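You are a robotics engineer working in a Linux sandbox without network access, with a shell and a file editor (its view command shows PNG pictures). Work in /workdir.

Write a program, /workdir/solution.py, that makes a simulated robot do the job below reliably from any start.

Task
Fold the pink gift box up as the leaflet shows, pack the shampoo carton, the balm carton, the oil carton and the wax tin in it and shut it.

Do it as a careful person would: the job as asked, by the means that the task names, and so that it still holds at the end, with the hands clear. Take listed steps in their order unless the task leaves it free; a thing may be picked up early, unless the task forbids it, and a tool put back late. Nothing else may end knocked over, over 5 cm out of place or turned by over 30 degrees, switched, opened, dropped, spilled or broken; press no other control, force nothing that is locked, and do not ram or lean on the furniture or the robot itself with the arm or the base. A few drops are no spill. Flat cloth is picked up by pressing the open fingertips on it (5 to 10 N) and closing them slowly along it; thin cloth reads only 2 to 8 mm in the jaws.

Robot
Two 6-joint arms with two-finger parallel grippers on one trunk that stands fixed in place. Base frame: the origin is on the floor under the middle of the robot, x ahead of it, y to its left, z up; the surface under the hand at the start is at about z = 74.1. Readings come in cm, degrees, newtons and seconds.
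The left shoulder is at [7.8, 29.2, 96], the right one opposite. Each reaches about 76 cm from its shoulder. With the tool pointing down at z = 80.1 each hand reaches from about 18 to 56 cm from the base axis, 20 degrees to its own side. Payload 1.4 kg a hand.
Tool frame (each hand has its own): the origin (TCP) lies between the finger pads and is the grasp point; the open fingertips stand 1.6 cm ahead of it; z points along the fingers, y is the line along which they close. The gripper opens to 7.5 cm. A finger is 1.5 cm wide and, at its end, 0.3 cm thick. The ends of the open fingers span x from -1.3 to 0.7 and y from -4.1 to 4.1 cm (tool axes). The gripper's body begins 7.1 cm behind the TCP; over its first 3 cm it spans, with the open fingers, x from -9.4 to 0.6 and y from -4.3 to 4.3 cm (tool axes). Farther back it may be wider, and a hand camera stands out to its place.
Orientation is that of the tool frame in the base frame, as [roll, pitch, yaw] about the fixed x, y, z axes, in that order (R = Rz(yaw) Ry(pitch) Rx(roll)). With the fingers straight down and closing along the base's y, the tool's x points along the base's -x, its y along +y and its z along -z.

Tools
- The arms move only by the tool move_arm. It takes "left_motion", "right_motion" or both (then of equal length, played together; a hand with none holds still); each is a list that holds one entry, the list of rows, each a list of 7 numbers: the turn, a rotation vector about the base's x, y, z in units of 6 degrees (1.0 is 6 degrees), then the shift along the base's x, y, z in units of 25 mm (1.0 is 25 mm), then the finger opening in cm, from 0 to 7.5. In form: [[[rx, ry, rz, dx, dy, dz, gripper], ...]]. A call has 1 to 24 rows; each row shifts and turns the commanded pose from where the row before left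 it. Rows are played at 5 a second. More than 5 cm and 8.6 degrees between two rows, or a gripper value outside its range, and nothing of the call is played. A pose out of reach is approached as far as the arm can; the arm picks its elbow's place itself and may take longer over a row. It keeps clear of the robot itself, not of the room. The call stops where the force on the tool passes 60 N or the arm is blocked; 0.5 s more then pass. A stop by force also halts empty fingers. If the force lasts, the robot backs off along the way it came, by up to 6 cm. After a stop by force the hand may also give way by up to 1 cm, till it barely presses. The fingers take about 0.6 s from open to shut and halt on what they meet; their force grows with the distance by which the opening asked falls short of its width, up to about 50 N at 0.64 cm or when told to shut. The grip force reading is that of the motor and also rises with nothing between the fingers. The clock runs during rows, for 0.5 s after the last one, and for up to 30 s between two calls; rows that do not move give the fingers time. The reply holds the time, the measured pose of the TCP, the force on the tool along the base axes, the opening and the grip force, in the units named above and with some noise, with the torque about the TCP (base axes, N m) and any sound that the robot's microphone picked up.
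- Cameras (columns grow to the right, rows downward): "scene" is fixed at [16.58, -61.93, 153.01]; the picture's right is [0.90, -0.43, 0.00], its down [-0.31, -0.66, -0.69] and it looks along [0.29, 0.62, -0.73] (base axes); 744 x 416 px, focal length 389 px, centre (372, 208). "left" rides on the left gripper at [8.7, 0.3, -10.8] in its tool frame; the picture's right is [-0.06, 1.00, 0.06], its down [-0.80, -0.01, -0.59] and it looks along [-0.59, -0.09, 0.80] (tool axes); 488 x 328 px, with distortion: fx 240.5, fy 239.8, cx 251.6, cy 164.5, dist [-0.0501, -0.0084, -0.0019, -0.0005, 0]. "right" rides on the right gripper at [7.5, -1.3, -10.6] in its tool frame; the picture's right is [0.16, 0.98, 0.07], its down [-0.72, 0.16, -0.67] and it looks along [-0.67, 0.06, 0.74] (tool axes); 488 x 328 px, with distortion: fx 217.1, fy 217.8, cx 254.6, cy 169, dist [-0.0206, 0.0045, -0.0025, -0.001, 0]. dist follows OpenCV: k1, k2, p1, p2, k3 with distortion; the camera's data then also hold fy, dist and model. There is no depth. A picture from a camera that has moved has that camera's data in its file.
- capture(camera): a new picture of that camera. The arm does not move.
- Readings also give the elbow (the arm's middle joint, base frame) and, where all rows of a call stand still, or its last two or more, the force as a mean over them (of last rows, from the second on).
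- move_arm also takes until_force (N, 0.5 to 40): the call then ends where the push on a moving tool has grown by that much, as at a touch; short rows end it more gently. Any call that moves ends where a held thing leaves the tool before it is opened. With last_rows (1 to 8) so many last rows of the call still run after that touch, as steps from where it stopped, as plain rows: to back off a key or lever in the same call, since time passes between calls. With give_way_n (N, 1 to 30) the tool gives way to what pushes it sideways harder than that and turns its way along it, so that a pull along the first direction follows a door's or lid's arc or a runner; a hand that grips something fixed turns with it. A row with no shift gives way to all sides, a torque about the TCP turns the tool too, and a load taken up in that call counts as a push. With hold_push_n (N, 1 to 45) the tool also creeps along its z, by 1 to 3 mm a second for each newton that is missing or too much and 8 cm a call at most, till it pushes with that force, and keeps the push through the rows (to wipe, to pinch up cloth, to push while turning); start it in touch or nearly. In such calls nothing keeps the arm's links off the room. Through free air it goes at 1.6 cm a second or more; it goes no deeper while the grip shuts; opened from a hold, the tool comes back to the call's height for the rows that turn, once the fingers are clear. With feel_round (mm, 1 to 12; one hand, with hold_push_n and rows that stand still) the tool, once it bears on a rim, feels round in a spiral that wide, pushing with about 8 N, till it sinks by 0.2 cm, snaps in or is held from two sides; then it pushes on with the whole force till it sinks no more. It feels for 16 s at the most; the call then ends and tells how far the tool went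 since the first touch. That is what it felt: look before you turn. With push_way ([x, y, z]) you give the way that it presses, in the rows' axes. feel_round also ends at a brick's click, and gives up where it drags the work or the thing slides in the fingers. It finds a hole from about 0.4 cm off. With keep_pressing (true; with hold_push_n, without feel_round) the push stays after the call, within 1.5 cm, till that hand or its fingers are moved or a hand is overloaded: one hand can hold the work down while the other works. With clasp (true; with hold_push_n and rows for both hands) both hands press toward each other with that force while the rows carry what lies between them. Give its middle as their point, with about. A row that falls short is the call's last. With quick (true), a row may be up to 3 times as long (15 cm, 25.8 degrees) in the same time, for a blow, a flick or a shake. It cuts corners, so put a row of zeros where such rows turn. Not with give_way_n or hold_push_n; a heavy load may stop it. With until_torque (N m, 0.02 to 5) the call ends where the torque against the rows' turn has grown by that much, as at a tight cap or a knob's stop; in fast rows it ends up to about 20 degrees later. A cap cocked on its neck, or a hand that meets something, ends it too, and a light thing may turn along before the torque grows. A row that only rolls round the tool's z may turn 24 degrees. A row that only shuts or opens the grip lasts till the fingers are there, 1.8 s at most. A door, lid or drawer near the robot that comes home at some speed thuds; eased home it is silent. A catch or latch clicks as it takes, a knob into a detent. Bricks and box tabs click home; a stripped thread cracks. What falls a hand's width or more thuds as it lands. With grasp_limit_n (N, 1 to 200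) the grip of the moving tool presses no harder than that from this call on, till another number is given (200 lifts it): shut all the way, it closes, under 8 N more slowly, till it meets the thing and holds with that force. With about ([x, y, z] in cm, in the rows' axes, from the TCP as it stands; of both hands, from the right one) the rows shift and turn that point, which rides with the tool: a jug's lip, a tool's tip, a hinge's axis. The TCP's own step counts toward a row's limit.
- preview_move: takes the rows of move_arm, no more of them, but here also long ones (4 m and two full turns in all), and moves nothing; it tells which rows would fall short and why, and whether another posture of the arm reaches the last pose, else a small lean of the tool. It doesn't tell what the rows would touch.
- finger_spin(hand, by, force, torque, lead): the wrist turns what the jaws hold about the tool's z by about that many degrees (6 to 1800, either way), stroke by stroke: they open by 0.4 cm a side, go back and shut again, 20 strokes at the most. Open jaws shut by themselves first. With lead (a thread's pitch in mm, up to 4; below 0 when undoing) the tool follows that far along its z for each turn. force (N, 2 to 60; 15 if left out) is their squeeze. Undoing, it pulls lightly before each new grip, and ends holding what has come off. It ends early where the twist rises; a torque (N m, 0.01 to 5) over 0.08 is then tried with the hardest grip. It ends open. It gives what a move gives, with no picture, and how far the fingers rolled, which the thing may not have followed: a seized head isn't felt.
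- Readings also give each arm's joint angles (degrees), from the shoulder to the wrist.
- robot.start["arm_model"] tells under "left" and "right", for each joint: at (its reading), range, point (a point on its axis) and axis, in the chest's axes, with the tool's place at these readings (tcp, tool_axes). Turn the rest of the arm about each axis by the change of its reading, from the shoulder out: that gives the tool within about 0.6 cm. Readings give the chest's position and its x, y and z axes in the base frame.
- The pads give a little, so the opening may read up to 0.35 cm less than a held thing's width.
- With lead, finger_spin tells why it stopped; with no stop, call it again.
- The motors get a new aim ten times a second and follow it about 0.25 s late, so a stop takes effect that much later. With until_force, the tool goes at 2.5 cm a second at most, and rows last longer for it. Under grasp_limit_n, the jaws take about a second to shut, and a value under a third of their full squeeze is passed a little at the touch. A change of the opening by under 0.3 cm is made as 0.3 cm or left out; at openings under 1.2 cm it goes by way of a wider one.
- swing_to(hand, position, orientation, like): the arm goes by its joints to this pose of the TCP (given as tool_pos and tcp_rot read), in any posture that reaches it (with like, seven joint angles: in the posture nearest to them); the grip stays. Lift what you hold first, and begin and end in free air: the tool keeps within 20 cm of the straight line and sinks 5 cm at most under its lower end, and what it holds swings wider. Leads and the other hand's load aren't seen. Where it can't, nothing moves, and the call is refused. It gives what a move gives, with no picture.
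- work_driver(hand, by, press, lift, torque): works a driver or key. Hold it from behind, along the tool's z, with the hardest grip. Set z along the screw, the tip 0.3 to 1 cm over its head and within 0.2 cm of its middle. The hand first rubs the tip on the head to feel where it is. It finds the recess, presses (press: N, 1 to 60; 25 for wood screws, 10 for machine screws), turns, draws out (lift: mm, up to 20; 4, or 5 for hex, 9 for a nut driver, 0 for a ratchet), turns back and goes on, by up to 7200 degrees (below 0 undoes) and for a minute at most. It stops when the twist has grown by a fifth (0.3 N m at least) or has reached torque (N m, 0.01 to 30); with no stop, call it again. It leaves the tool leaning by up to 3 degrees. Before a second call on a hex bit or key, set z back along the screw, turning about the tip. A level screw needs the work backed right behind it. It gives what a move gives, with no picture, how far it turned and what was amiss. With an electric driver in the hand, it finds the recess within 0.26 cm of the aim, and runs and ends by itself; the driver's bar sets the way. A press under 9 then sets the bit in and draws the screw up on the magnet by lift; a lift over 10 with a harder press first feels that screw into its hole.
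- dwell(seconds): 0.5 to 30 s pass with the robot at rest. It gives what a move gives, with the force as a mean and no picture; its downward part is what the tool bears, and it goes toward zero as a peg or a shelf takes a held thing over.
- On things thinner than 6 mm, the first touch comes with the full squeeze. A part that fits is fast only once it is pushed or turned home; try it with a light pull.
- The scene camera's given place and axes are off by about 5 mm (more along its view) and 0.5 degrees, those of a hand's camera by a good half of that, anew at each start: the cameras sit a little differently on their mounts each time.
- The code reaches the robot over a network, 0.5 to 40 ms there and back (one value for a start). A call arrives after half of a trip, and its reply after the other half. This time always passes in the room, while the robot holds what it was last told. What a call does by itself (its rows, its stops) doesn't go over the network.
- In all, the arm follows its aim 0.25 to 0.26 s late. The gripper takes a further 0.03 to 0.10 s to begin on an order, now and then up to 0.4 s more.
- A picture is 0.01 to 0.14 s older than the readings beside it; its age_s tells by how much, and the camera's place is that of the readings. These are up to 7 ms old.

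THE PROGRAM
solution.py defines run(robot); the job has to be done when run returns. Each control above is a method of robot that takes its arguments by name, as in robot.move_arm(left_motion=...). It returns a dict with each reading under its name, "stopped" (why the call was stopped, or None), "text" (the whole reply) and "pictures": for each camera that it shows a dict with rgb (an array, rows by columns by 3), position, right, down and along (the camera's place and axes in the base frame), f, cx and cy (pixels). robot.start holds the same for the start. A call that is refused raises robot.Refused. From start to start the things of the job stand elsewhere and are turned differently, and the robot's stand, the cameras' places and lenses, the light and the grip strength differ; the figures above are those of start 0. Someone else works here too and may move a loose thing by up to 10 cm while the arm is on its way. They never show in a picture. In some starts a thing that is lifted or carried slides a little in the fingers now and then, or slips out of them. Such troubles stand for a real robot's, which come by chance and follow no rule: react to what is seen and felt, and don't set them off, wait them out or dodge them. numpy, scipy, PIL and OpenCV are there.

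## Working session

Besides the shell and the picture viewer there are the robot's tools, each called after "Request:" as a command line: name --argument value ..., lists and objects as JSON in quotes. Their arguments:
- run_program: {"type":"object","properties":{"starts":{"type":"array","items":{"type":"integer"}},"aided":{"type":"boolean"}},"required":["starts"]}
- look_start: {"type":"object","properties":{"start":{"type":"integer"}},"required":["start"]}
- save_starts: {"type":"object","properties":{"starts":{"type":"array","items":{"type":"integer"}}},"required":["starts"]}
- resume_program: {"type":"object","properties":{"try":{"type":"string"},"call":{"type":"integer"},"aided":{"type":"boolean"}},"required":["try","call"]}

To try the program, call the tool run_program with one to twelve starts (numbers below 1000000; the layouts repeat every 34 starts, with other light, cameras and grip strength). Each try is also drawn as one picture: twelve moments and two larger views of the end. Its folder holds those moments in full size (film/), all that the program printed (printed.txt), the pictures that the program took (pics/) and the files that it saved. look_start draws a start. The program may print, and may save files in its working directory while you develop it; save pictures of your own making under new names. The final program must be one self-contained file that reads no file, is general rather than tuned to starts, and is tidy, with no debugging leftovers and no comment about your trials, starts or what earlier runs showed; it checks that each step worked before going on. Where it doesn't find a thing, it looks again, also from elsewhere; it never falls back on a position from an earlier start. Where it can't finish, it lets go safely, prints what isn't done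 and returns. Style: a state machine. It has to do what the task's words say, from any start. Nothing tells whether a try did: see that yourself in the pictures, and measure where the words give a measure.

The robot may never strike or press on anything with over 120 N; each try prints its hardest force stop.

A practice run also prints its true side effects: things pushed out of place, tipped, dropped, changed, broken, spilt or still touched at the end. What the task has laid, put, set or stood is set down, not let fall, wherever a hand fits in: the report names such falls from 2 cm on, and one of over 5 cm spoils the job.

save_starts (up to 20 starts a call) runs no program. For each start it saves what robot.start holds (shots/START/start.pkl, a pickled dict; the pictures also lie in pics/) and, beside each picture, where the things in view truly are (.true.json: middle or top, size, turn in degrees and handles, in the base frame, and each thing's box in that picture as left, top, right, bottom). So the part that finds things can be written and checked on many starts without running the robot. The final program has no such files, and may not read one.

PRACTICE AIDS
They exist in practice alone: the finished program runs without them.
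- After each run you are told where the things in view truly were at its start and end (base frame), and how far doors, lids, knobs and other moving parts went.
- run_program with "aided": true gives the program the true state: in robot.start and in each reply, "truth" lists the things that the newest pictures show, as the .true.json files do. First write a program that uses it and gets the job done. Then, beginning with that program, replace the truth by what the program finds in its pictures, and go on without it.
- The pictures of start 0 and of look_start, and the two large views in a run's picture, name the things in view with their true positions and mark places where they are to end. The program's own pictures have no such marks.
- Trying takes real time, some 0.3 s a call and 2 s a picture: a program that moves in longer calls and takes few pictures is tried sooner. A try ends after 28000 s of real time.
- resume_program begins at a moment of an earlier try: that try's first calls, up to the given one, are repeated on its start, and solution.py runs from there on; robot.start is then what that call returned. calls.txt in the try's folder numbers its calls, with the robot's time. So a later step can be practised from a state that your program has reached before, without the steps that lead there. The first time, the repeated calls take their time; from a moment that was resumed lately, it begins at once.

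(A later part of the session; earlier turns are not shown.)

```bash
cd /workdir && cat src/e_rig.py
```

```text
# ---------------------------------------------------------------- moving

class Setback(Exception):
    """A step went wrong and may be tried again."""


class Step(namedtuple("Step", "T grip force point", defaults=((0, 0, 0), pad()))):
    """A true tool pose and an opening, with the force that this point of the tool is to exert there."""

    def raised(self, height):
        return Step(pose(p=(0, 0, height)) @ self.T, self.grip, point=self.point)

    def load(self, hand, q):
        """By how much the soft joints must be commanded beyond q to give that force, short of their counting as blocked."""
        if not np.any(self.force):
            return np.zeros(6)
        (axes, points), T = joint_axes(hand, q), fk(hand, q)
        load = (np.cross(apply(T, self.point) - points, self.force) * axes).sum(1) / 100 / STIFFNESS
        return load * min(17.5 / norm((fk(hand, q + load) - T)[:3, 3]), 1)


class Arm:
    def __init__(self, robot, hand, world):
        self.robot, self.hand, self.world = robot, hand, world
        self.sag, self.way = np.zeros(6), np.zeros(6)
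        self.take(robot.start)
        self.grip = float(np.clip(self.width, 0, WIDE))
        self.halt()
        self.mate, self.clicks = None, 0
        self.carried = None   # the good in the jaws, in the tool's frame

    @staticmethod
    def pose_read(reply, hand):
        return pose(Rotation.from_euler("xyz", reply[hand + "_tcp_rot"], degrees=True).as_matrix(),
                    reply[hand + "_tool_pos"])

    def take(self, reply):
        self.read = ik(self.hand, self.pose_read(reply, self.hand))
        self.width = reply[self.hand + "_grip_width"]
        self.squeeze = reply[self.hand + "_gripper_force"]
        self.force = np.array(reply[self.hand + "_ft_force"], float)

    def bend(self):
        return GEAR_GIVE * (self.read - self.command)

    def error(self):
        return self.world.joint_error(self.hand, self.read)

    def joints(self):
        return self.read + self.bend() + self.error()

    def tool(self, q):
        return self.world.base(self.hand) @ fk(self.hand, q)

    def postures(self, *poses):
        back = inv(self.world.base(self.hand))
        return np.array([ik(self.hand, back @ T) for T in poses])

    def cover(self, q, grip):
        return apply(self.world.base(self.hand), ball_places(self.hand, q, grip))

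    def place(self):
        return self.tool(self.joints())

    def aimed(self):
        return self.tool(self.aim + self.error())

    def balls(self):
        return self.cover(self.joints(), self.width)

    def here(self):
        return Step(self.place(), self.grip)

    def carry(self, good):
        """Notes how the good sits in the jaws, which centre it between them."""
        good = good.moved(inv(self.place()))
        self.carried = good.moved(pose(p=-good.place()[1] * EY))

    def orders_to(self, step, speed):
        """Commanded joints and openings that lead straight to the step, at most speed cm apart."""
        start, load, grip = self.aimed(), self.load, self.grip
        turn = rotvec(step.T[:3, :3] @ start[:3, :3].T)
        shift = apply(step.T, step.point) - apply(start, step.point)
        goal, = self.postures(step.T)
        more = step.load(self.hand, goal) - load
        n = int(max(norm(shift) / speed, (norm(turn) + norm(more)) / min(3 + 2 * speed, 7),
                    abs(step.grip - grip) / (2 * speed), abs(goal - self.error() - self.aim)[2] / (2.5 + 3 * speed))) + 1
        orders = []
        for t in np.arange(1, n + 1) / n:
            R = cv2.Rodrigues(np.radians(t * turn))[0] @ start[:3, :3]
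            q, = self.postures(tool_at(R, apply(start, step.point) + t * shift, step.point))
            aim = q - self.world.joint_error(self.hand, q)
            self.way = np.clip(self.way + (aim - self.aim) / 0.15, -1, 1)
            self.aim, self.load, self.grip = aim, load + t * more, grip + t * (step.grip - grip)
            command = aim + (1 + GEAR_GIVE) * self.load - self.sag + STICTION * self.way
            orders.append((np.clip(command, JOINT_LOW - 1, JOINT_HIGH + 1), float(np.clip(self.grip, 0, WIDE))))
        return orders

    def play(self, orders, **options):
        """Plays as many orders as one call takes, and returns those that are left."""
        rows, played = [], []
        while orders:
            (before, after), grip = fk(self.hand, [self.command, orders[0][0]]), orders[0][1]
            turn, shift = rotvec(after[:3, :3] @ before[:3, :3].T), after[:3, 3] - before[:3, 3]
            n = int(max(norm(turn) / 8.4, norm(shift) / 4.8)) + 1
            if len(rows) + n > 24:
                break
            rows += [[*(turn / 6 / n).tolist(), *(shift / 2.5 / n).tolist(), grip]] * n
            self.command, played, orders = orders[0][0], played + orders[:1] * n, orders[1:]
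        reply = self.robot.move_arm(**{self.hand + "_motion": [rows]}, **options)
        self.take(reply)
        self.clicks += reply["text"].count("click")
        if reply["stopped"]:
            self.mate.take(reply)
            slack = norm(self.mate.force) < 9
            card_left = re.search(r"row (\d+).*left the tool", reply["text"])
            if card_left and not self.carried:
                self.command = self.read
                if slack and self.mate.load.any():
                    self.mate.press_again()
                return played[int(card_left[1]) - 1:] + orders
            self.halt()
            if slack:
                self.mate.halt()
            raise Setback(f"the {self.hand} arm was stopped")
        if any(float(short) > 1 for short in re.findall(r"short by ([\d.]+) cm", reply["text"])):
            self.aim, self.load = self.read, np.zeros(6)
            raise Setback(f"the {self.hand} arm fell short")
        return orders

    def halt(self):
        """After a stop, an arm is commanded to about where it is."""
        self.command, self.aim, self.load = self.read, self.read, np.zeros(6)

    def press_again(self):
        """Takes up the push that a stop has ended."""
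        command, self.command = self.command, self.read
        self.play([(command, self.grip)])

    def realign(self):
        """In free air, an arm that is far off its aim shows where its command truly is."""
        if abs(self.read - self.command).max() > 1.3:
            self.sag = np.clip(self.sag, -0.4, 0.4)
            self.command, self.aim = self.read - self.sag + STICTION * self.way, self.read

    def go(self, *steps, speed=1.0, rest=0, **options):
        read, load = self.read, self.load
        orders = [order for step in steps for order in self.orders_to(step, speed)]
        orders += orders[-1:] * rest
        while orders:
            orders = self.play(orders, **options)
        self.world.arm_moved(self.hand, max(abs(self.read - read) + 8 * abs(self.load - load)), self.load)

    def glide(self, *steps, speed=3.0, **options):
        """A move that ends in free air, and so shows how far the joints sag."""
        self.go(*steps, speed=speed, rest=1, **options)
        self.sag += np.clip(0.7 * (self.read - self.aim), -0.7, 0.7)

    def relax(self):
        """Stops pushing, where the hand is."""
        self.go(self.here(), speed=0.6)

    def miss(self, step):
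        return apply(self.place(), step.point) - apply(step.T, step.point)

    def settle(self, step, speed=1.5):
        for _ in range(3):
            self.glide(step, speed=speed)
            if norm(self.miss(step)) < 0.15:
                break

    def follow(self, steps, push, most, stride=0.8):
        """Pushes along closely spaced steps, as hard as it takes up to a limit; tells whether it got to the end."""
        places = np.array([apply(step.T, step.point) for step in steps])
        ways = np.gradient(places, axis=0)
        along = np.append(0, np.cumsum(norm(np.diff(places, axis=0))))
        done, stalls = 0.0, 0
        while done < along[-1] - 0.5 * stride and stalls < 3:
            i = min(np.searchsorted(along, done + stride), len(steps) - 1)
            self.go(steps[i]._replace(force=steps[i].force + push * unit(ways[i])), speed=0.5)
            got = along[np.argmin([norm(self.miss(step)) for step in steps])]
            push = np.clip(push + 2.5 * (along[i] - got), 0, most)
            stalls, done = stalls + (push == most and got < done + 0.1), got
        return stalls < 3


class Rig:
    """Both arms and the cameras, and the room they have."""

    def __init__(self, robot):
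        self.robot = robot
        self.world = World({hand: inv(Arm.pose_read(robot.start, hand)) @ View(hand, robot.start["pictures"][hand]).T
                            for hand in HANDS})
        self.arms = {hand: Arm(robot, hand, self.world) for hand in HANDS}
        for hand in HANDS:
            self.arms[hand].mate = self.arms[OTHER[hand]]
        self.gains = dict.fromkeys(CAMERAS, 1)
        self.doubts = {}   # the ranges of the creases that are being worked on
        for camera in CAMERAS:
            view = self.view_of(camera, robot.start)
            self.gains[camera] = view.grey_gains(self.world.eye(view), self.world.x[2])

    def picture(self, camera):
        return self.view_of(camera, self.robot.capture(camera=camera))

    def view_of(self, camera, reply):
        view = View(camera, reply["pictures"][camera], self.gains[camera])
        if camera in HANDS:
            arm = self.arms[camera]
            view.read = arm.read = ik(camera, view.T @ inv(self.world.mounts[camera]))
            view.bend = arm.bend()
        eye = self.world.eye(view)
        for hand, arm in self.arms.items():
            view.hide_balls(eye, arm.balls(), RADII + (0.1 if hand == camera else 0.7))
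            if camera == "scene":
                base, _, elbow = frames(hand, arm.joints())[:3, :3, 3]
                view.hide_balls(eye, np.vstack([np.linspace(base, elbow, 7), base - 6 * EZ]), [5] * 8)
        return view

    def goods_about(self, but=None):
        world = self.world
        goods = [*world.goods.values(), *(good.moved(world.box()) for good in world.packed.values())]
        return [good for good in goods if good.name != but]

    def inspect(self, cameras=CAMERAS, earlier=()):
        """A look that finds out anew how the creases stand that are being worked on."""
        return self.look(cameras, self.doubts, earlier)

    def look(self, cameras=CAMERAS, doubts=None, earlier=()):
        """Updates the box from new pictures; doubts gives the range of each crease whose angle is not known."""
        views = [self.picture(camera) for camera in cameras]
        carried = [arm.carried.moved(arm.place()) for arm in self.arms.values() if arm.carried]
        masks = [view.free.copy() for view in views]
        for view, good in itertools.product(views, self.goods_about() + carried):
            if good.name not in self.world.packed or self.world.angle("lid") < 45:
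                view.hide(view.project(self.world.eye(view), good._replace(size=good.size + (1, 1, 0)).corners()))
        self.world.update([*earlier, *views], doubts or {})
        for view, mask in zip(views, masks):
            view.free = mask
        return views

    def standing(self, but=None):
        """Blocks for the goods and for the panels that rise from the table, but for one and what it carries."""
        poses = {name: T for name, T in self.world.poses().items() if but not in lineage(name)}
        blocks = [block for block in panel_blocks(poses) if top_of(block) > self.world.x[2] + 1]
        return blocks + [good.block() for good in self.goods_about(but)]

    def loose(self):
        """Blocks for the loose goods, with a margin around them."""
        return [good._replace(size=good.size + (2, 2, 0)).block() for good in self.world.goods.values()]

    def inland(self, points):
        """How far behind the table's near edge these points lie."""
        return apply(inv(self.world.table), points)[..., 0]

    def off_leaflet(self, points):
        """How far these points are from the space behind the blank where the leaflet stands."""
        inland, aside, height = np.moveaxis(apply(inv(self.world.table), points) - self.world.x[2] * EZ, -1, 0)
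        return np.maximum(self.world.depth + 0.25 * height - inland, abs(aside) - 26)

    def room(self, hand, steps, blocks=(), handled=(), beyond=0):
        """The least room (cm) that these steps leave to the joints' ends and to all around; and the arm's balls.

        The fingers may touch the handled blocks, and the arm may go so far beyond the border of the leaflet's space.
        """
        arm = self.arms[hand]
        q = arm.postures(*[step.T for step in steps])
        room = joint_margin(q - arm.error()).min() / 3
        if room < -3:
            return room, None
        loads = np.array([step.load(hand, posture) for step, posture in zip(steps, q)])
        grips, pressing = np.array([step.grip for step in steps]), abs(loads).max(1) > 3
        balls, sprung = arm.cover(q, grips), arm.cover(q + loads, grips)
        swept, height = np.concatenate([balls, sprung[pressing]]), balls[..., 2] - self.world.x[2]
        gaps = [room, joint_margin(q + loads - arm.error()) / 3, (21 - norm(sprung - balls)[:, 1]) / 2,
                (q[:, 2] - JOINT_LOW[2] - 12 * pressing) / 3,
                (swept[..., 0] - RADII - np.interp(swept[..., 2], (90, 100), (16, 14)))[:, BALLS[:, 0] == 6],
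                (height - RADII)[:, ~BLADE], self.off_leaflet(balls) + beyond - RADII]
        gaps += [self.inland(apply(step.T, step.point)) - 1 for step in steps if step.force[2] < -10]
        gaps += [block_distance(balls, *block) - RADII + 1 for block in blocks]
        gaps += [(block_distance(balls, *block) - RADII)[:, ~BLADE] + 1 for block in handled]
        return min(np.min(gap) for gap in gaps), swept

    @staticmethod
    def apart(balls, others):
        """The room between two arms, over any number of postures of each."""
        a, b = balls.reshape(-1, 3), others.reshape(-1, 3)
        return (cdist(a, b) - np.resize(RADII, len(a))[:, None] - np.resize(RADII, len(b))).min() - 3

    def rank(self, options, *around):
        """Options (cost, hand, steps, payload) as (room, cost, hand, balls, payload), the best first."""
        ranked = [(*self.room(hand, steps, *around), cost, hand, payload) for cost, hand, steps, payload in options]
        ranked = [(room, cost, hand, balls, payload) for room, balls, cost, hand, payload in ranked if room > -1]
        return sorted(ranked, key=lambda option: option[1] - self.comfort(option[0]))

    @staticmethod
    def comfort(room):
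        return -6 * np.exp(-room)

    def best(self, ranked):
        """The best of the ranked options, and how good it is."""
        return (self.comfort(ranked[0][0]) - ranked[0][1], ranked[0][4]) if ranked else (-np.inf, None)

    def choose(self, works, holds):
        """The best pair of ranked options that go with each other, and how good it is."""
        best = (-np.inf, None, None)
        for room, cost, hand, balls, work in works:
            for room2, cost2, hand2, balls2, hold in holds:
                score = self.comfort(room) + self.comfort(room2) - cost - cost2
                if score <= best[0]:
                    break
                if hand2 != hand:
                    score += self.comfort(self.apart(balls, balls2) / 2)
                    best = max(best, (score, work, hold), key=lambda pair: pair[0])
        return best

    def over(self, step):
        """The step, lifted clear of all that stands on the table."""
        step = step.raised(max(self.world.x[2] + WALL + 2.8 - apply(step.T, pad())[2], 0))
        balls = BALLS[BALLS[:, 0] == 6]
        places = apply(step.T, balls[:, 1:4] + np.outer(balls[:, 5], EY) * step.grip / 2)
        places = np.vstack([places] + [arm.carried.moved(step.T).corners() for arm in self.arms.values() if arm.carried])
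        lifts, radii = np.arange(0, 20.0), np.pad(balls[:, 4], (0, len(places) - len(balls)))
        close = [(block_distance(places + lifts[:, None, None] * EZ, *block) - radii).min(1) < 2 for block in self.standing()]
        return step.raised(max(lifts[np.any(close, 0)], default=-1) + 1 if close else 0)

    def parked(self, hand):
        return Step(pose(DOWN, (32, 36 * SIDE[hand], self.world.x[2] + 19)), self.arms[hand].grip)

    def route(self, hand, start, goal):
        """Steps from one pose to another by the joints, never sinking below the lower end, and over all in between."""
        arm = self.arms[hand]
        a, b = arm.postures(start.T, goal.T)
        shares = np.linspace(0, 1, 3 * int(abs(b - a).max() / 12) + 4)
        steps = [Step(arm.tool(a + t * (b - a)), start.grip + t * (goal.grip - start.grip)) for t in shares]
        heights, clear = np.transpose([(apply(step.T, pad())[2], apply(self.over(step).T, pad())[2]) for step in steps])
        rises = np.maximum(maximum_filter1d(clear * (clear > heights + 0.3), 5), np.maximum(heights, min(heights[[0, -1]]))) - heights
        path = [step.raised(rise) for step, rise in zip(steps[::3], rises[::3])]
        return path[int(rises[0] < 0.5):] + [steps[-1]] * int(rises[-1] > 0.01)

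    def travel(self, **goals):
        """Brings the hands to these steps in free air, one at a time, by the shortest way with room."""
        blocks, best = self.standing(), (-np.inf, [])
        for parks in ((), ("left",), ("right",), HANDS, HANDS[::-1]):
            for order in itertools.permutations(goals) if set(parks) <= set(goals) else ():
                now, legs, room = {hand: arm.here() for hand, arm in self.arms.items()}, [], np.inf
                for hand, goal in [(hand, self.parked(hand)) for hand in parks] + [(hand, goals[hand]) for hand in order]:
                    steps, still, mate = self.route(hand, now[hand], goal), now[OTHER[hand]], self.arms[OTHER[hand]]
                    free, balls = self.room(hand, steps, blocks)
                    if balls is not None:
                        free = min(free, self.apart(balls, mate.cover(mate.postures(still.T)[0], still.grip)) / 2)
                    room, now[hand] = min(room, free), goal
                    legs.append((hand, steps))
                score = self.comfort(room) - 0.1 * sum(len(steps) for _, steps in legs)
                if score > best[0]:
                    best = (score, legs)
        for hand, steps in best[1]:
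            if len(steps) > 1 or not np.allclose(steps[0].T, self.arms[hand].place(), atol=0.05, rtol=0.02):
                self.arms[hand].glide(*steps, speed=4.0)

    def park(self):
        self.travel(**{hand: self.parked(hand) for hand in HANDS})

    def overlook(self):
        """Looks at the box from over its two ends."""
        x, y, z = self.world.x[:3]
        self.travel(**{hand: self.over(Step(pose(DOWN, (min(x, 38), y + 4 + 17 * SIDE[hand], z + 17)), 0.5)) for hand in HANDS})
        self.inspect()

    def alone(self, hand, step):
        """Brings one hand over the step, with the other out of the way."""
        self.travel(**{OTHER[hand]: self.parked(OTHER[hand]), hand: self.over(step)})

    def lift(self, *hands):
        """Takes the hands straight up, leaning them back where the arm could not follow else."""
        for hand in hands:
            arm = self.arms[hand]
            here, axis = arm.here(), joint_axes(hand, arm.read)[0][1]
            ups = [self.over(here._replace(T=tool_at(rot(axis, -lean) @ here.T[:3, :3], apply(here.T, pad()))))
                   for lean in (0, 10, 20, 35, -15)]
            arm.glide(max(ups, key=lambda up: min(joint_margin(arm.postures(up.T)[0] - arm.error()), 2)), speed=2.0)
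```

```bash
cd /workdir && cat src/f_pack.py; cat dev/x1.py dev/hook.py dev/xl.py dev/sum.py; cat dev/ed.py
```

```text
# ---------------------------------------------------------------- packing

BITE = 1.25   # how far below a good's top the fingertips reach


class Grasp(namedtuple("Grasp", "hand turn lean")):
    """A hand that closes across a good's width."""

    def step(self, good, opening, rise=0.0):
        R, point = rot(EZ, heading(good.T[:, 0]) + self.turn) @ DOWN @ rot(EY, -self.lean), np.array([-0.25, 0, 1.6])
        return Step(tool_at(R, good.place() + (good.size[2] - BITE + rise) * EZ, point),
                    min(good.size[1] + opening, WIDE), point=point)


class Hook(namedtuple("Hook", "outward slant turn length")):
    """Shut fingers that reach over a good in this direction, to draw it so far the other way."""

    def step(self, good, drawn, pull=0.0):
        F, point = rot(EZ, self.outward), np.array([-0.4, 0, 1.6])
        beyond = ((good.corners() - good.place()) @ F[:, 0]).max() + 1.1 * np.tan(RAD * (self.slant + 16)) - drawn
        R = F @ rot(EY, -self.slant) @ rot(EZ, self.turn) @ DOWN
        return Step(tool_at(R, good.place() + F @ (beyond, 0, 1.2), point), 0.2, -pull * F[:, 0], point)


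class Packer(Rig):
    """The ways of finding, fetching and stowing the goods."""

    def find_goods(self, views, names):
        """Takes for each good the find on which the views agree best."""
        world, eyes, poses = self.world, [self.world.eye(view) for view in views], self.world.poses()
        for name in names:
            masks = [cv2.dilate(view.tinted(KINDS[name][0]), np.ones((5, 5))) for view in views]
            best = (1.0, None)
            for good, score in itertools.chain(*[spot_good(*seen, name, poses, world.x[2]) for seen in zip(views, eyes)]):
                for view, eye, mask in zip(views, eyes, masks):
                    px = view.project(eye, good.dots(0.8))[None]
                    score += 0.5 * np.mean(view.shows(px) * (2.0 * sample(mask, px) - 1))
                if self.inland(good.place()) > 0 and score > best[0]:
                    best = (score, good)
            world.goods.pop(name, None)
            if best[1]:
                world.goods[name] = best[1]

    def seek_goods(self, names, views=()):
        """Looks for these goods from where the hands are, then from elsewhere."""
        self.find_goods([*views, *self.look()], names)
        for (x, y, turn), hand in itertools.product(((32, 36, 0), (24, 44, 45), (22, 22, -20), (36, 12, -30)), HANDS):
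            missing = [name for name in names if name not in self.world.goods]
            if missing:
                self.alone(hand, Step(pose(rot(EZ, turn * SIDE[hand]) @ DOWN, (x, y * SIDE[hand], self.world.x[2] + 21)), 3))
                self.find_goods(self.look(), missing)

    def sight(self, view, guess, resize=0.005):
        """The good as the view shows it near the guess, or None."""
        eye, poses = self.world.eye(view), self.world.poses()
        hull = cv2.convexHull(np.float32(view.project(eye, guess.corners())))
        near = [blob for blob in blobs(view, guess.name) if cv2.intersectConvexConvex(hull, blob)[0] > 0.25 * cv2.contourArea(blob)]
        if near:
            good, overlap = fit_good(view, eye, cv2.convexHull(np.vstack(near))[:, 0], guess, poses, resize)
            if overlap > 0.55:
                return good
        return None

    def slot(self, good):
        """Where the good is let down in the box, and how it is then slid to make room for the next one."""
        (length, width, _), packed = good.size, [other.corners() for other in self.world.packed.values()]
        if not packed:
            x, y, turn, slide = width / 2 - 7.2, 0.2, 90, (0, 0)
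        elif len(packed) == 1:
            left = packed[0][:, 0].max()
            x, y, turn = (left + 8.9) / 2, 6.8 - width / 2, 0
            slide = (left + length / 2 + 0.1 - x, 0.2)
        elif len(packed) == 2:
            back = packed[1][:, 1].min()
            x, y, turn = 7.0 - width / 2, (back - 7.35) / 2, 90
            slide = (0, back - length / 2 - 0.1 - y)
        else:
            x, y = (packed[0][:, 0].max() + packed[2][:, 0].min()) / 2, (packed[1][:, 1].min() - 6.5) / 2
            turn, slide = 0, (0, 0)
        box = self.world.box()
        return good._replace(T=box @ pose(rot(EZ, turn), (x, y, BOARD))), box[:3, :2] @ slide

    def grasps(self, good, opening):
        """Ranked ways of holding the good where it is."""
        options = []
        for hand, turn, lean in itertools.product(HANDS, range(0, 360, 30 if good.name == TIN else 180), (0, 10, 20, 30, -10, -20)):
            grasp = Grasp(hand, turn, lean)
            options.append((0.0015 * lean ** 2, hand, [grasp.step(good, opening, rise) for rise in (0, 7.5)], grasp))
        return self.rank(options, self.standing(good.name), (), self.leeway(good))

    def leeway(self, good):
        """How far a hand may enter the leaflet's space, since the good lies free there."""
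        return max(7 - self.off_leaflet(good.place()), 0)

    def draw_near(self, good):
        """Hooks the fingers behind a good that no hand can take, and draws it to where one can."""
        hand = "left" if good.place()[1] > 0 else "right"
        arm, blocks, options = self.arms[hand], self.standing(good.name) + panel_blocks(self.world.poses()), []
        outward = heading(good.place()[:2] - SHOULDER[hand][:2])
        for veer, length in itertools.product(range(-80, 81, 20), range(3, 22, 3)):
            shift = -length * rot(EZ, outward + veer)[:, 0]
            swept = good.dots() + np.linspace(0, shift, 8)[:, None]
            gaps = np.min([block_distance(swept - 2 * EZ, *block).min(1) for block in blocks], 0)
            if gaps.min() > min(gaps[0] - 0.2, 1.5) and self.inland(swept[-1]).min() > 3:
                ease = self.best(self.grasps(good.moved(pose(p=0.85 * shift)), 2.4))[0]
                cost = min(0.1 * length + 0.01 * abs(veer) - ease, 16 - 0.4 * length * cos(veer))
                hooks = [Hook(outward + veer, slant, turn, length) for slant in (10, 25, 38, 50) for turn in (90, -90)]
                options += [(cost + 0.0008 * hook.slant ** 2, hand, [hook.step(good, -1).raised(6), hook.step(good, -1),
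                                                                     hook.step(good, length)], hook) for hook in hooks]
        hook = self.best(self.rank(options, self.standing(good.name), (), self.leeway(good) + 2))[1]
        if hook is None:
            raise Setback(f"the {good.name} is out of reach")
        self.alone(hand, hook.step(good, -1))
        good = self.confirm(hand, good)
        arm.settle(hook.step(good, -1))
        arm.go(hook.step(good, 0, 1), hook.step(good, hook.length, 1), speed=0.6, rest=1)
        arm.relax()
        self.world.goods[good.name] = good.moved(hook.step(good, hook.length).T @ inv(hook.step(good, 0).T))
        self.lift(hand)

    def confirm(self, hand, good):
        """The good as the hand over it sees it."""
        seen = self.sight(self.picture(hand), good, 0.04)
        if seen is None or norm(seen.place() - good.place()) > 3:
            raise Setback(f"the {good.name} is not where it was")
        return seen

    def pick(self, good, grasp):
        arm = self.arms[grasp.hand]
        opening = 2.4 if self.room(grasp.hand, [grasp.step(good, 2.4)], self.standing(good.name))[0] > 1 else 1.2
        self.alone(grasp.hand, grasp.step(good, opening))
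        good = self.confirm(grasp.hand, good)
        arm.settle(grasp.step(good, opening, 3))
        good = self.world.goods[good.name] = self.confirm(grasp.hand, good)
        arm.settle(grasp.step(good, opening, BITE + 0.6))
        arm.go(grasp.step(good, opening), speed=0.4, rest=1)
        if arm.miss(grasp.step(good, opening))[2] > 0.6:
            raise Setback(f"the fingers do not pass the {good.name}")
        arm.go(grasp.step(good, -1.2), rest=6, grasp_limit_n=9)
        if abs(arm.width - good.size[1]) > 0.7:
            raise Setback(f"the {good.name} is not in the jaws")
        arm.carry(good)
        del self.world.goods[good.name]
        self.lift(grasp.hand)

    def check_load(self, arm):
        """Looks at the box, and at how the good now sits in the jaws."""
        view = self.look([arm.hand])[0]
        seen = self.sight(view, arm.carried.moved(arm.place()))
        if arm.width < arm.carried.size[1] - 0.9:
            raise Setback(f"the {arm.carried.name} has slipped out")
        if seen:
            arm.carry(seen)

    def stow(self, grasp):
        """Sets the carried good down in its slot."""
        arm, world = self.arms[grasp.hand], self.world

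        def above(rise):
            step = grasp.step(self.slot(arm.carried)[0], 0)
            held, slot = arm.carried.moved(step.T), self.slot(arm.carried)[0]
            return Step(pose(p=slot.place() - held.place() + rise * EZ) @ step.T, arm.grip, point=step.point)

        self.alone(arm.hand, above(0))
        for _ in range(3):
            for rise in (5.8, 3.0):
                self.check_load(arm)
                arm.settle(above(rise))
            arm.go(above(1.2), speed=0.4, rest=1)
            if arm.miss(above(1.2))[2] < 0.5:
                break
            arm.go(above(5.8))
            world.loosen_box(0.5, 2)
            self.review(arm.hand)
        else:
            raise Setback(f"the {arm.carried.name} does not go into its place")
        slid = above(0.15)._replace(T=pose(p=self.slot(arm.carried)[1]) @ above(0.15).T)
        arm.go(above(0.5), slid.raised(0.3), slid.raised(-0.15)._replace(force=-2 * EZ), speed=0.3, rest=1)
        world.packed[arm.carried.name] = arm.carried.moved(inv(world.box()) @ slid.raised(-0.15).T)
        self.open_jaws(arm)
        world.loosen_box(0.5, 2)
        self.review(arm.hand)

    def open_jaws(self, arm):
        arm.carried = None
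        arm.relax()
        arm.go(arm.here()._replace(grip=min(arm.width + 1.0, WIDE)), speed=0.4, rest=2, grasp_limit_n=200)
        arm.go(arm.here().raised(2), speed=0.5)
        self.lift(arm.hand)

    def review(self, hand):
        """Measures where the packed goods lie."""
        world, view = self.world, self.look([hand, "scene"])[0]
        for name, good in world.packed.items():
            seen = self.sight(view, good.moved(world.box()))
            if seen:
                world.packed[name] = seen.moved(inv(world.box()))

    def set_down(self, arm, blocks=()):
        """Lowers the carried good on a free spot of the table, away from these blocks too."""
        good, blocks, options = arm.carried, [*blocks, *self.standing(), *panel_blocks(self.world.poses())], []
        for x, y, turn in itertools.product(range(28, 53, 4), range(8, 53, 4), range(0, 360, 45)):
            lying = good._replace(T=pose(rot(EZ, turn), (x, y * SIDE[arm.hand], self.world.x[2])))
            gap = min(self.inland(lying.dots()).min(), *(block_distance(lying.dots(), *block).min() for block in blocks))
            step = Step(lying.T @ inv(good.T), arm.grip)
            options.append((0.02 * y - min(gap, 5), arm.hand, [step, step.raised(7.5)], step))
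        step = self.best(self.rank(options))[1]
        self.lift(arm.hand)
        self.alone(arm.hand, step)
        arm.go(step.raised(1), step._replace(force=-2 * EZ), speed=0.6, rest=1)
        self.open_jaws(arm)
def main(robot):
    Dev.cheat = False; Dev.verbose = 0; Dev.maxfails = 7; Dev.until = None
    work(restore(Job, robot) if CK else Job(robot), State[START])


# ======== dev hook
import pickle, base64, zlib, traceback, time
np.set_printoptions(suppress=True, linewidth=200, precision=2)
SHORT = {"left side":"side-","right side":"side+","left front ear":"front ear-","right front ear":"front ear+","left back ear":"back ear-","right back ear":"back ear+","front wall":"front","wall top":"rim","inner wall":"inner","back wall":"back","lid":"lid","left lid wing":"wing-","right lid wing":"wing+","lid flap":"flap"}
AB = {n: n.replace("front ear", "fe").replace("back ear", "be").replace("side", "s").replace("wing", "w") for n in NAMES}
class Dev:
    ang = {}; box = None; things = {}; calls = 0; clock = 0; verbose = True; rig = None; looks = []; cheat = True; said = {}; keep = True; fine = ()
def P(*a, files=("out.txt", "full.txt")):
    for n in files:
        with open(n, "a") as f: f.write(" ".join(str(x) for x in a) + "\n")
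def V(*a): P(*a, files=("full.txt",))
def dnote(r):
    for t in r.get("truth") or []:
        n = t["name"].replace("pink gift box ", "")
        if n in SHORT: Dev.ang[SHORT[n]] = t["now"]
        elif n == "pink gift box": Dev.box = t
        else: Dev.things[n] = t
    Dev.clock = r.get("clock", Dev.clock)
def differs(n, a):
    b = Dev.said.get(n, 0)
    if n != "box": return abs(a - b) >= 2
    return b == 0 or (abs(np.array(a.replace("t", "").split(","), float) - np.array(b.replace("t", "").split(","), float)) > (0.25, 0.25, 1.5, 1.5)).any()
def tstr(full=False):
    now = {AB[n]: int(round(a)) for n, a in Dev.ang.items()}
    if Dev.box: now["box"] = "%.1f,%.1f,%.0f,t%s" % (*Dev.box["centre"][:2], Dev.box["yaw"], Dev.box["tilt"])
    s = " ".join(f"{n}={a}" for n, a in now.items() if (a != 0 if full else differs(n, a)))
    Dev.said.update({n: a for n, a in now.items() if full or differs(n, a)})
    return s
class Spy:
    def __init__(s, r): s._r = r; s.start = r.start; s.Refused = r.Refused; dnote(r.start)
    def __getattr__(s, n):
        def f(**kw):
            Dev.calls += 1
            r = getattr(s._r, n)(**kw); dnote(r)
            if n != "capture":
                for l in r["text"].split("\n"):
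                    if not l.startswith(("clock", "left_", "right_", "chest")) and "joints allow" not in l and "stops so far" not in l: P("  >>", l[:200])
            return r
        return f
_go = Arm.go
def go(self, *steps, **kw):
    try: _go(self, *steps, **kw)
    finally:
        if steps:
            B = inv(self.world.box()); s = steps[-1]; t = tstr()
            (P if Dev.verbose > (not t) else V)(f"  {self.hand[0]}", apply(B @ self.place(), s.point).round(1), "m", (B[:3, :3] @ self.miss(s)).round(1), "F", (B[:3, :3] @ -self.force).round().astype(int), "g%.1f/%.0f" % (self.width, self.squeeze), t, *["%.1f" % a for n, a in sorted(Dev.ang.items()) if AB[n] in Dev.fine])
Arm.go = go
_look = Rig.look
def slim(v):
    return dict(camera=v.camera, T=v.T, pic=v.pic, free=np.packbits(v.free), read=v.read, bend=v.bend)
_vi = View.__init__
def vi(self, camera, picture, gains=1):
    _vi(self, camera, picture, gains); self.pic = dict(picture, gains=gains); self.pic["rgb"] = cv2.imencode(".png", np.asarray(picture["rgb"], np.uint8))[1]
View.__init__ = vi
def look(self, cameras=(*HANDS, "scene"), doubts=None, earlier=()):
    W = self.world; x0, P0 = W.x.copy(), W.P.copy()
    views = _look(self, cameras, doubts, earlier)
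    if Dev.keep: Dev.looks.append(dict(views=[slim(v) for v in (*earlier, *views)], ck=pickle.dumps(snap(self)), x=x0, P=P0, x1=W.x.copy(), doubts=doubts, ang=dict(Dev.ang), box=Dev.box, things=dict(Dev.things), mounts=W.mounts, call=Dev.calls))
    hit, due = map(np.array, W.support(views, W.x, 1.5, False))
    bad = {n: (round(W.angle(n)), round(a)) for n, a in Dev.ang.items() if abs(W.angle(n) - a) > 5 + 12 * (a < 0) or n in "&".join(doubts or {}).split("&")}
    e = W.x[:4] - [*Dev.box["centre"][:2], Dev.box["foot_top_z"][0], Dev.box["yaw"]] if Dev.box else W.x[:4]
    loud = bad or Dev.verbose > 1 or abs(e[:3]).max() > 2.5 or hit.sum() < 0.5 * due.sum()
    (P if loud else V)(f" look#{len(Dev.looks)-1} c{Dev.calls}", "".join(c[0] for c in cameras), "%.2f" % (hit.sum() / (due.sum() + 1)), e.round(1), " ".join(f"{AB[n]}:{a}/{b}" for n, (a, b) in bad.items()))
    if Dev.cheat:
        for n, (a, b) in bad.items():
            if abs(a - b) > 6: W.expect(n, b, 2)
    return views
Rig.look = look
def snap(rig):
    return dict(world={k: v for k, v in rig.world.__dict__.items() if k not in ("goods", "packed")}, goods={n: tuple(g) for n, g in rig.world.goods.items()}, packed={n: tuple(g) for n, g in rig.world.packed.items()},
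             arms={h: {k: (v and tuple(v) if k == "carried" else v) for k, v in a.__dict__.items() if k not in ("robot", "world", "mate")} for h, a in rig.arms.items()},
             rig={k: v for k, v in rig.__dict__.items() if k not in ("robot", "world", "arms")}, ang=Dev.ang, box=Dev.box, things=Dev.things, calls=Dev.calls)
def checkpoint(rig, tag):
    pickle.dump(snap(rig), open(f"ck_{tag}.pkl", "wb")); P(f"CK {tag} c{Dev.calls} t={Dev.clock:.0f}", tstr(True))
def restore(cls, robot):
    d = pickle.loads(zlib.decompress(base64.b64decode(CK)))
    rig = cls.__new__(cls); rig.__dict__.update(d["rig"]); rig.robot = robot
    rig.world = World(None); rig.world.__dict__.update(d["world"]); rig.arms = {}
    rig.world.goods = {n: Good(*g) for n, g in d["goods"].items()}
    rig.world.packed = {n: Good(*g) for n, g in d.get("packed", {}).items()}
    for h in HANDS:
        a = rig.arms[h] = Arm.__new__(Arm); a.clicks = 0; a.__dict__.update(d["arms"][h]); a.robot, a.world, a.carried = robot, rig.world, a.carried and Good(*a.carried)
    for h in HANDS: rig.arms[h].mate = rig.arms[OTHER[h]]
    if any(len(r) > 2 for r in rig.doubts.values()): rig.doubts = {}
    Dev.ang, Dev.box, Dev.things, Dev.calls = d["ang"], d["box"], d["things"], d["calls"]; tstr()
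    return rig
def short(s): return None if s is None else " ".join(str(np.round(x, 1).tolist() if isinstance(x, (float, tuple)) else x) for x in s[1:])
def run(robot):
    try: main(Spy(robot))
    except Halt: pass
    except Exception: P(traceback.format_exc()[-900:])
    P(f"END call {Dev.calls} t={Dev.clock:.0f}", tstr(True))
    pickle.dump(Dev.looks, open("looks.pkl", "wb"))
_attempt = attempt
class Halt(Exception): pass
Dev.until = None; Dev.fails = 0; Dev.maxfails = 99; Dev.ck = True
def attempt(job, step):
    t = time.process_time(); P("==", step.__name__)
    try: step(job); ok = True
    except (Setback, job.robot.Refused) as e: P("SETBACK", str(e)[:200], traceback.extract_tb(e.__traceback__)[-1].name, [f.name for f in traceback.extract_tb(e.__traceback__)[1:4]]); ok = False
    if ok and Dev.ck and step.__name__ != "recover": checkpoint(job, step.__name__)
    P("   cpu %.0f" % (time.process_time() - t))
    Dev.fails += not ok
    if Dev.fails > Dev.maxfails or (ok and step.__name__ == Dev.until): raise Halt
    return ok
def trace(cls, *names):
    for n in names:
        def f(self, *a, _f=getattr(cls, n), _n=n, **k):
            P(" ", _n, *[short(x) if isinstance(x, (Stance, Astride, Hold)) else x.name if isinstance(x, Good) else x.hand if isinstance(x, Arm) else np.round(x, 1) if isinstance(x, (float, np.ndarray)) else x for x in a]); return _f(self, *a, **k)
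        setattr(cls, n, f)
trace(Folder, "drag", "slide", "crack", "ratchet", "poke_ear", "turn_ear", "scoop_front", "roll_front", "seat_front", "curl_front", "press_tabs", "raise_lid", "press", "bear_down")
trace(Packer, "pick", "stow", "draw_near", "set_down"); trace(Job, "tuck_flap")
import sys,re,glob
ds=sorted(glob.glob('/workdir/runs/*'));run=sys.argv[1] if len(sys.argv)>1 else ds[-1].split('/')[-1][:3]
for d in sorted(glob.glob(f'/workdir/runs/{run}*')):
    print('#####',d.split('/')[-1],end=' ');lk=''
    for l in open(d+'/full.txt'):
        l=re.sub(' +',' ',l).strip().replace('[ ','[');w=l.split()
        if not w: continue
        if w[0].startswith('look#'): lk=w[0][4:]
        elif w[0]=='CK': print(w[1].replace('fold_','')+lk,end=' ')
        elif w[0]=='SETBACK': print('\n   !!'+lk,l[8:].split('[')[0][:60],end=' ')
        elif w[0]=='>>' and 'click' not in l: print('>>'+lk,l[3:75],end=' ')
        elif w[0] in('END','Traceback','File') or 'Error' in w[0]: print('\n'+l[:190],end=' ')
    print()
def ed(f,*pairs):
    f='/workdir/'+f; s=open(f).read()
    for a,b in zip(pairs[::2],pairs[1::2]):
        if isinstance(a,tuple):
            i=s.index(a[0]); j=s.index(a[1],i+1) if a[1] else len(s); s=s[:i]+b+s[j:]
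        else:
            assert s.count(a)==1,(a,s.count(a)); s=s.replace(a,b)
    open(f,'w').write(s)
```

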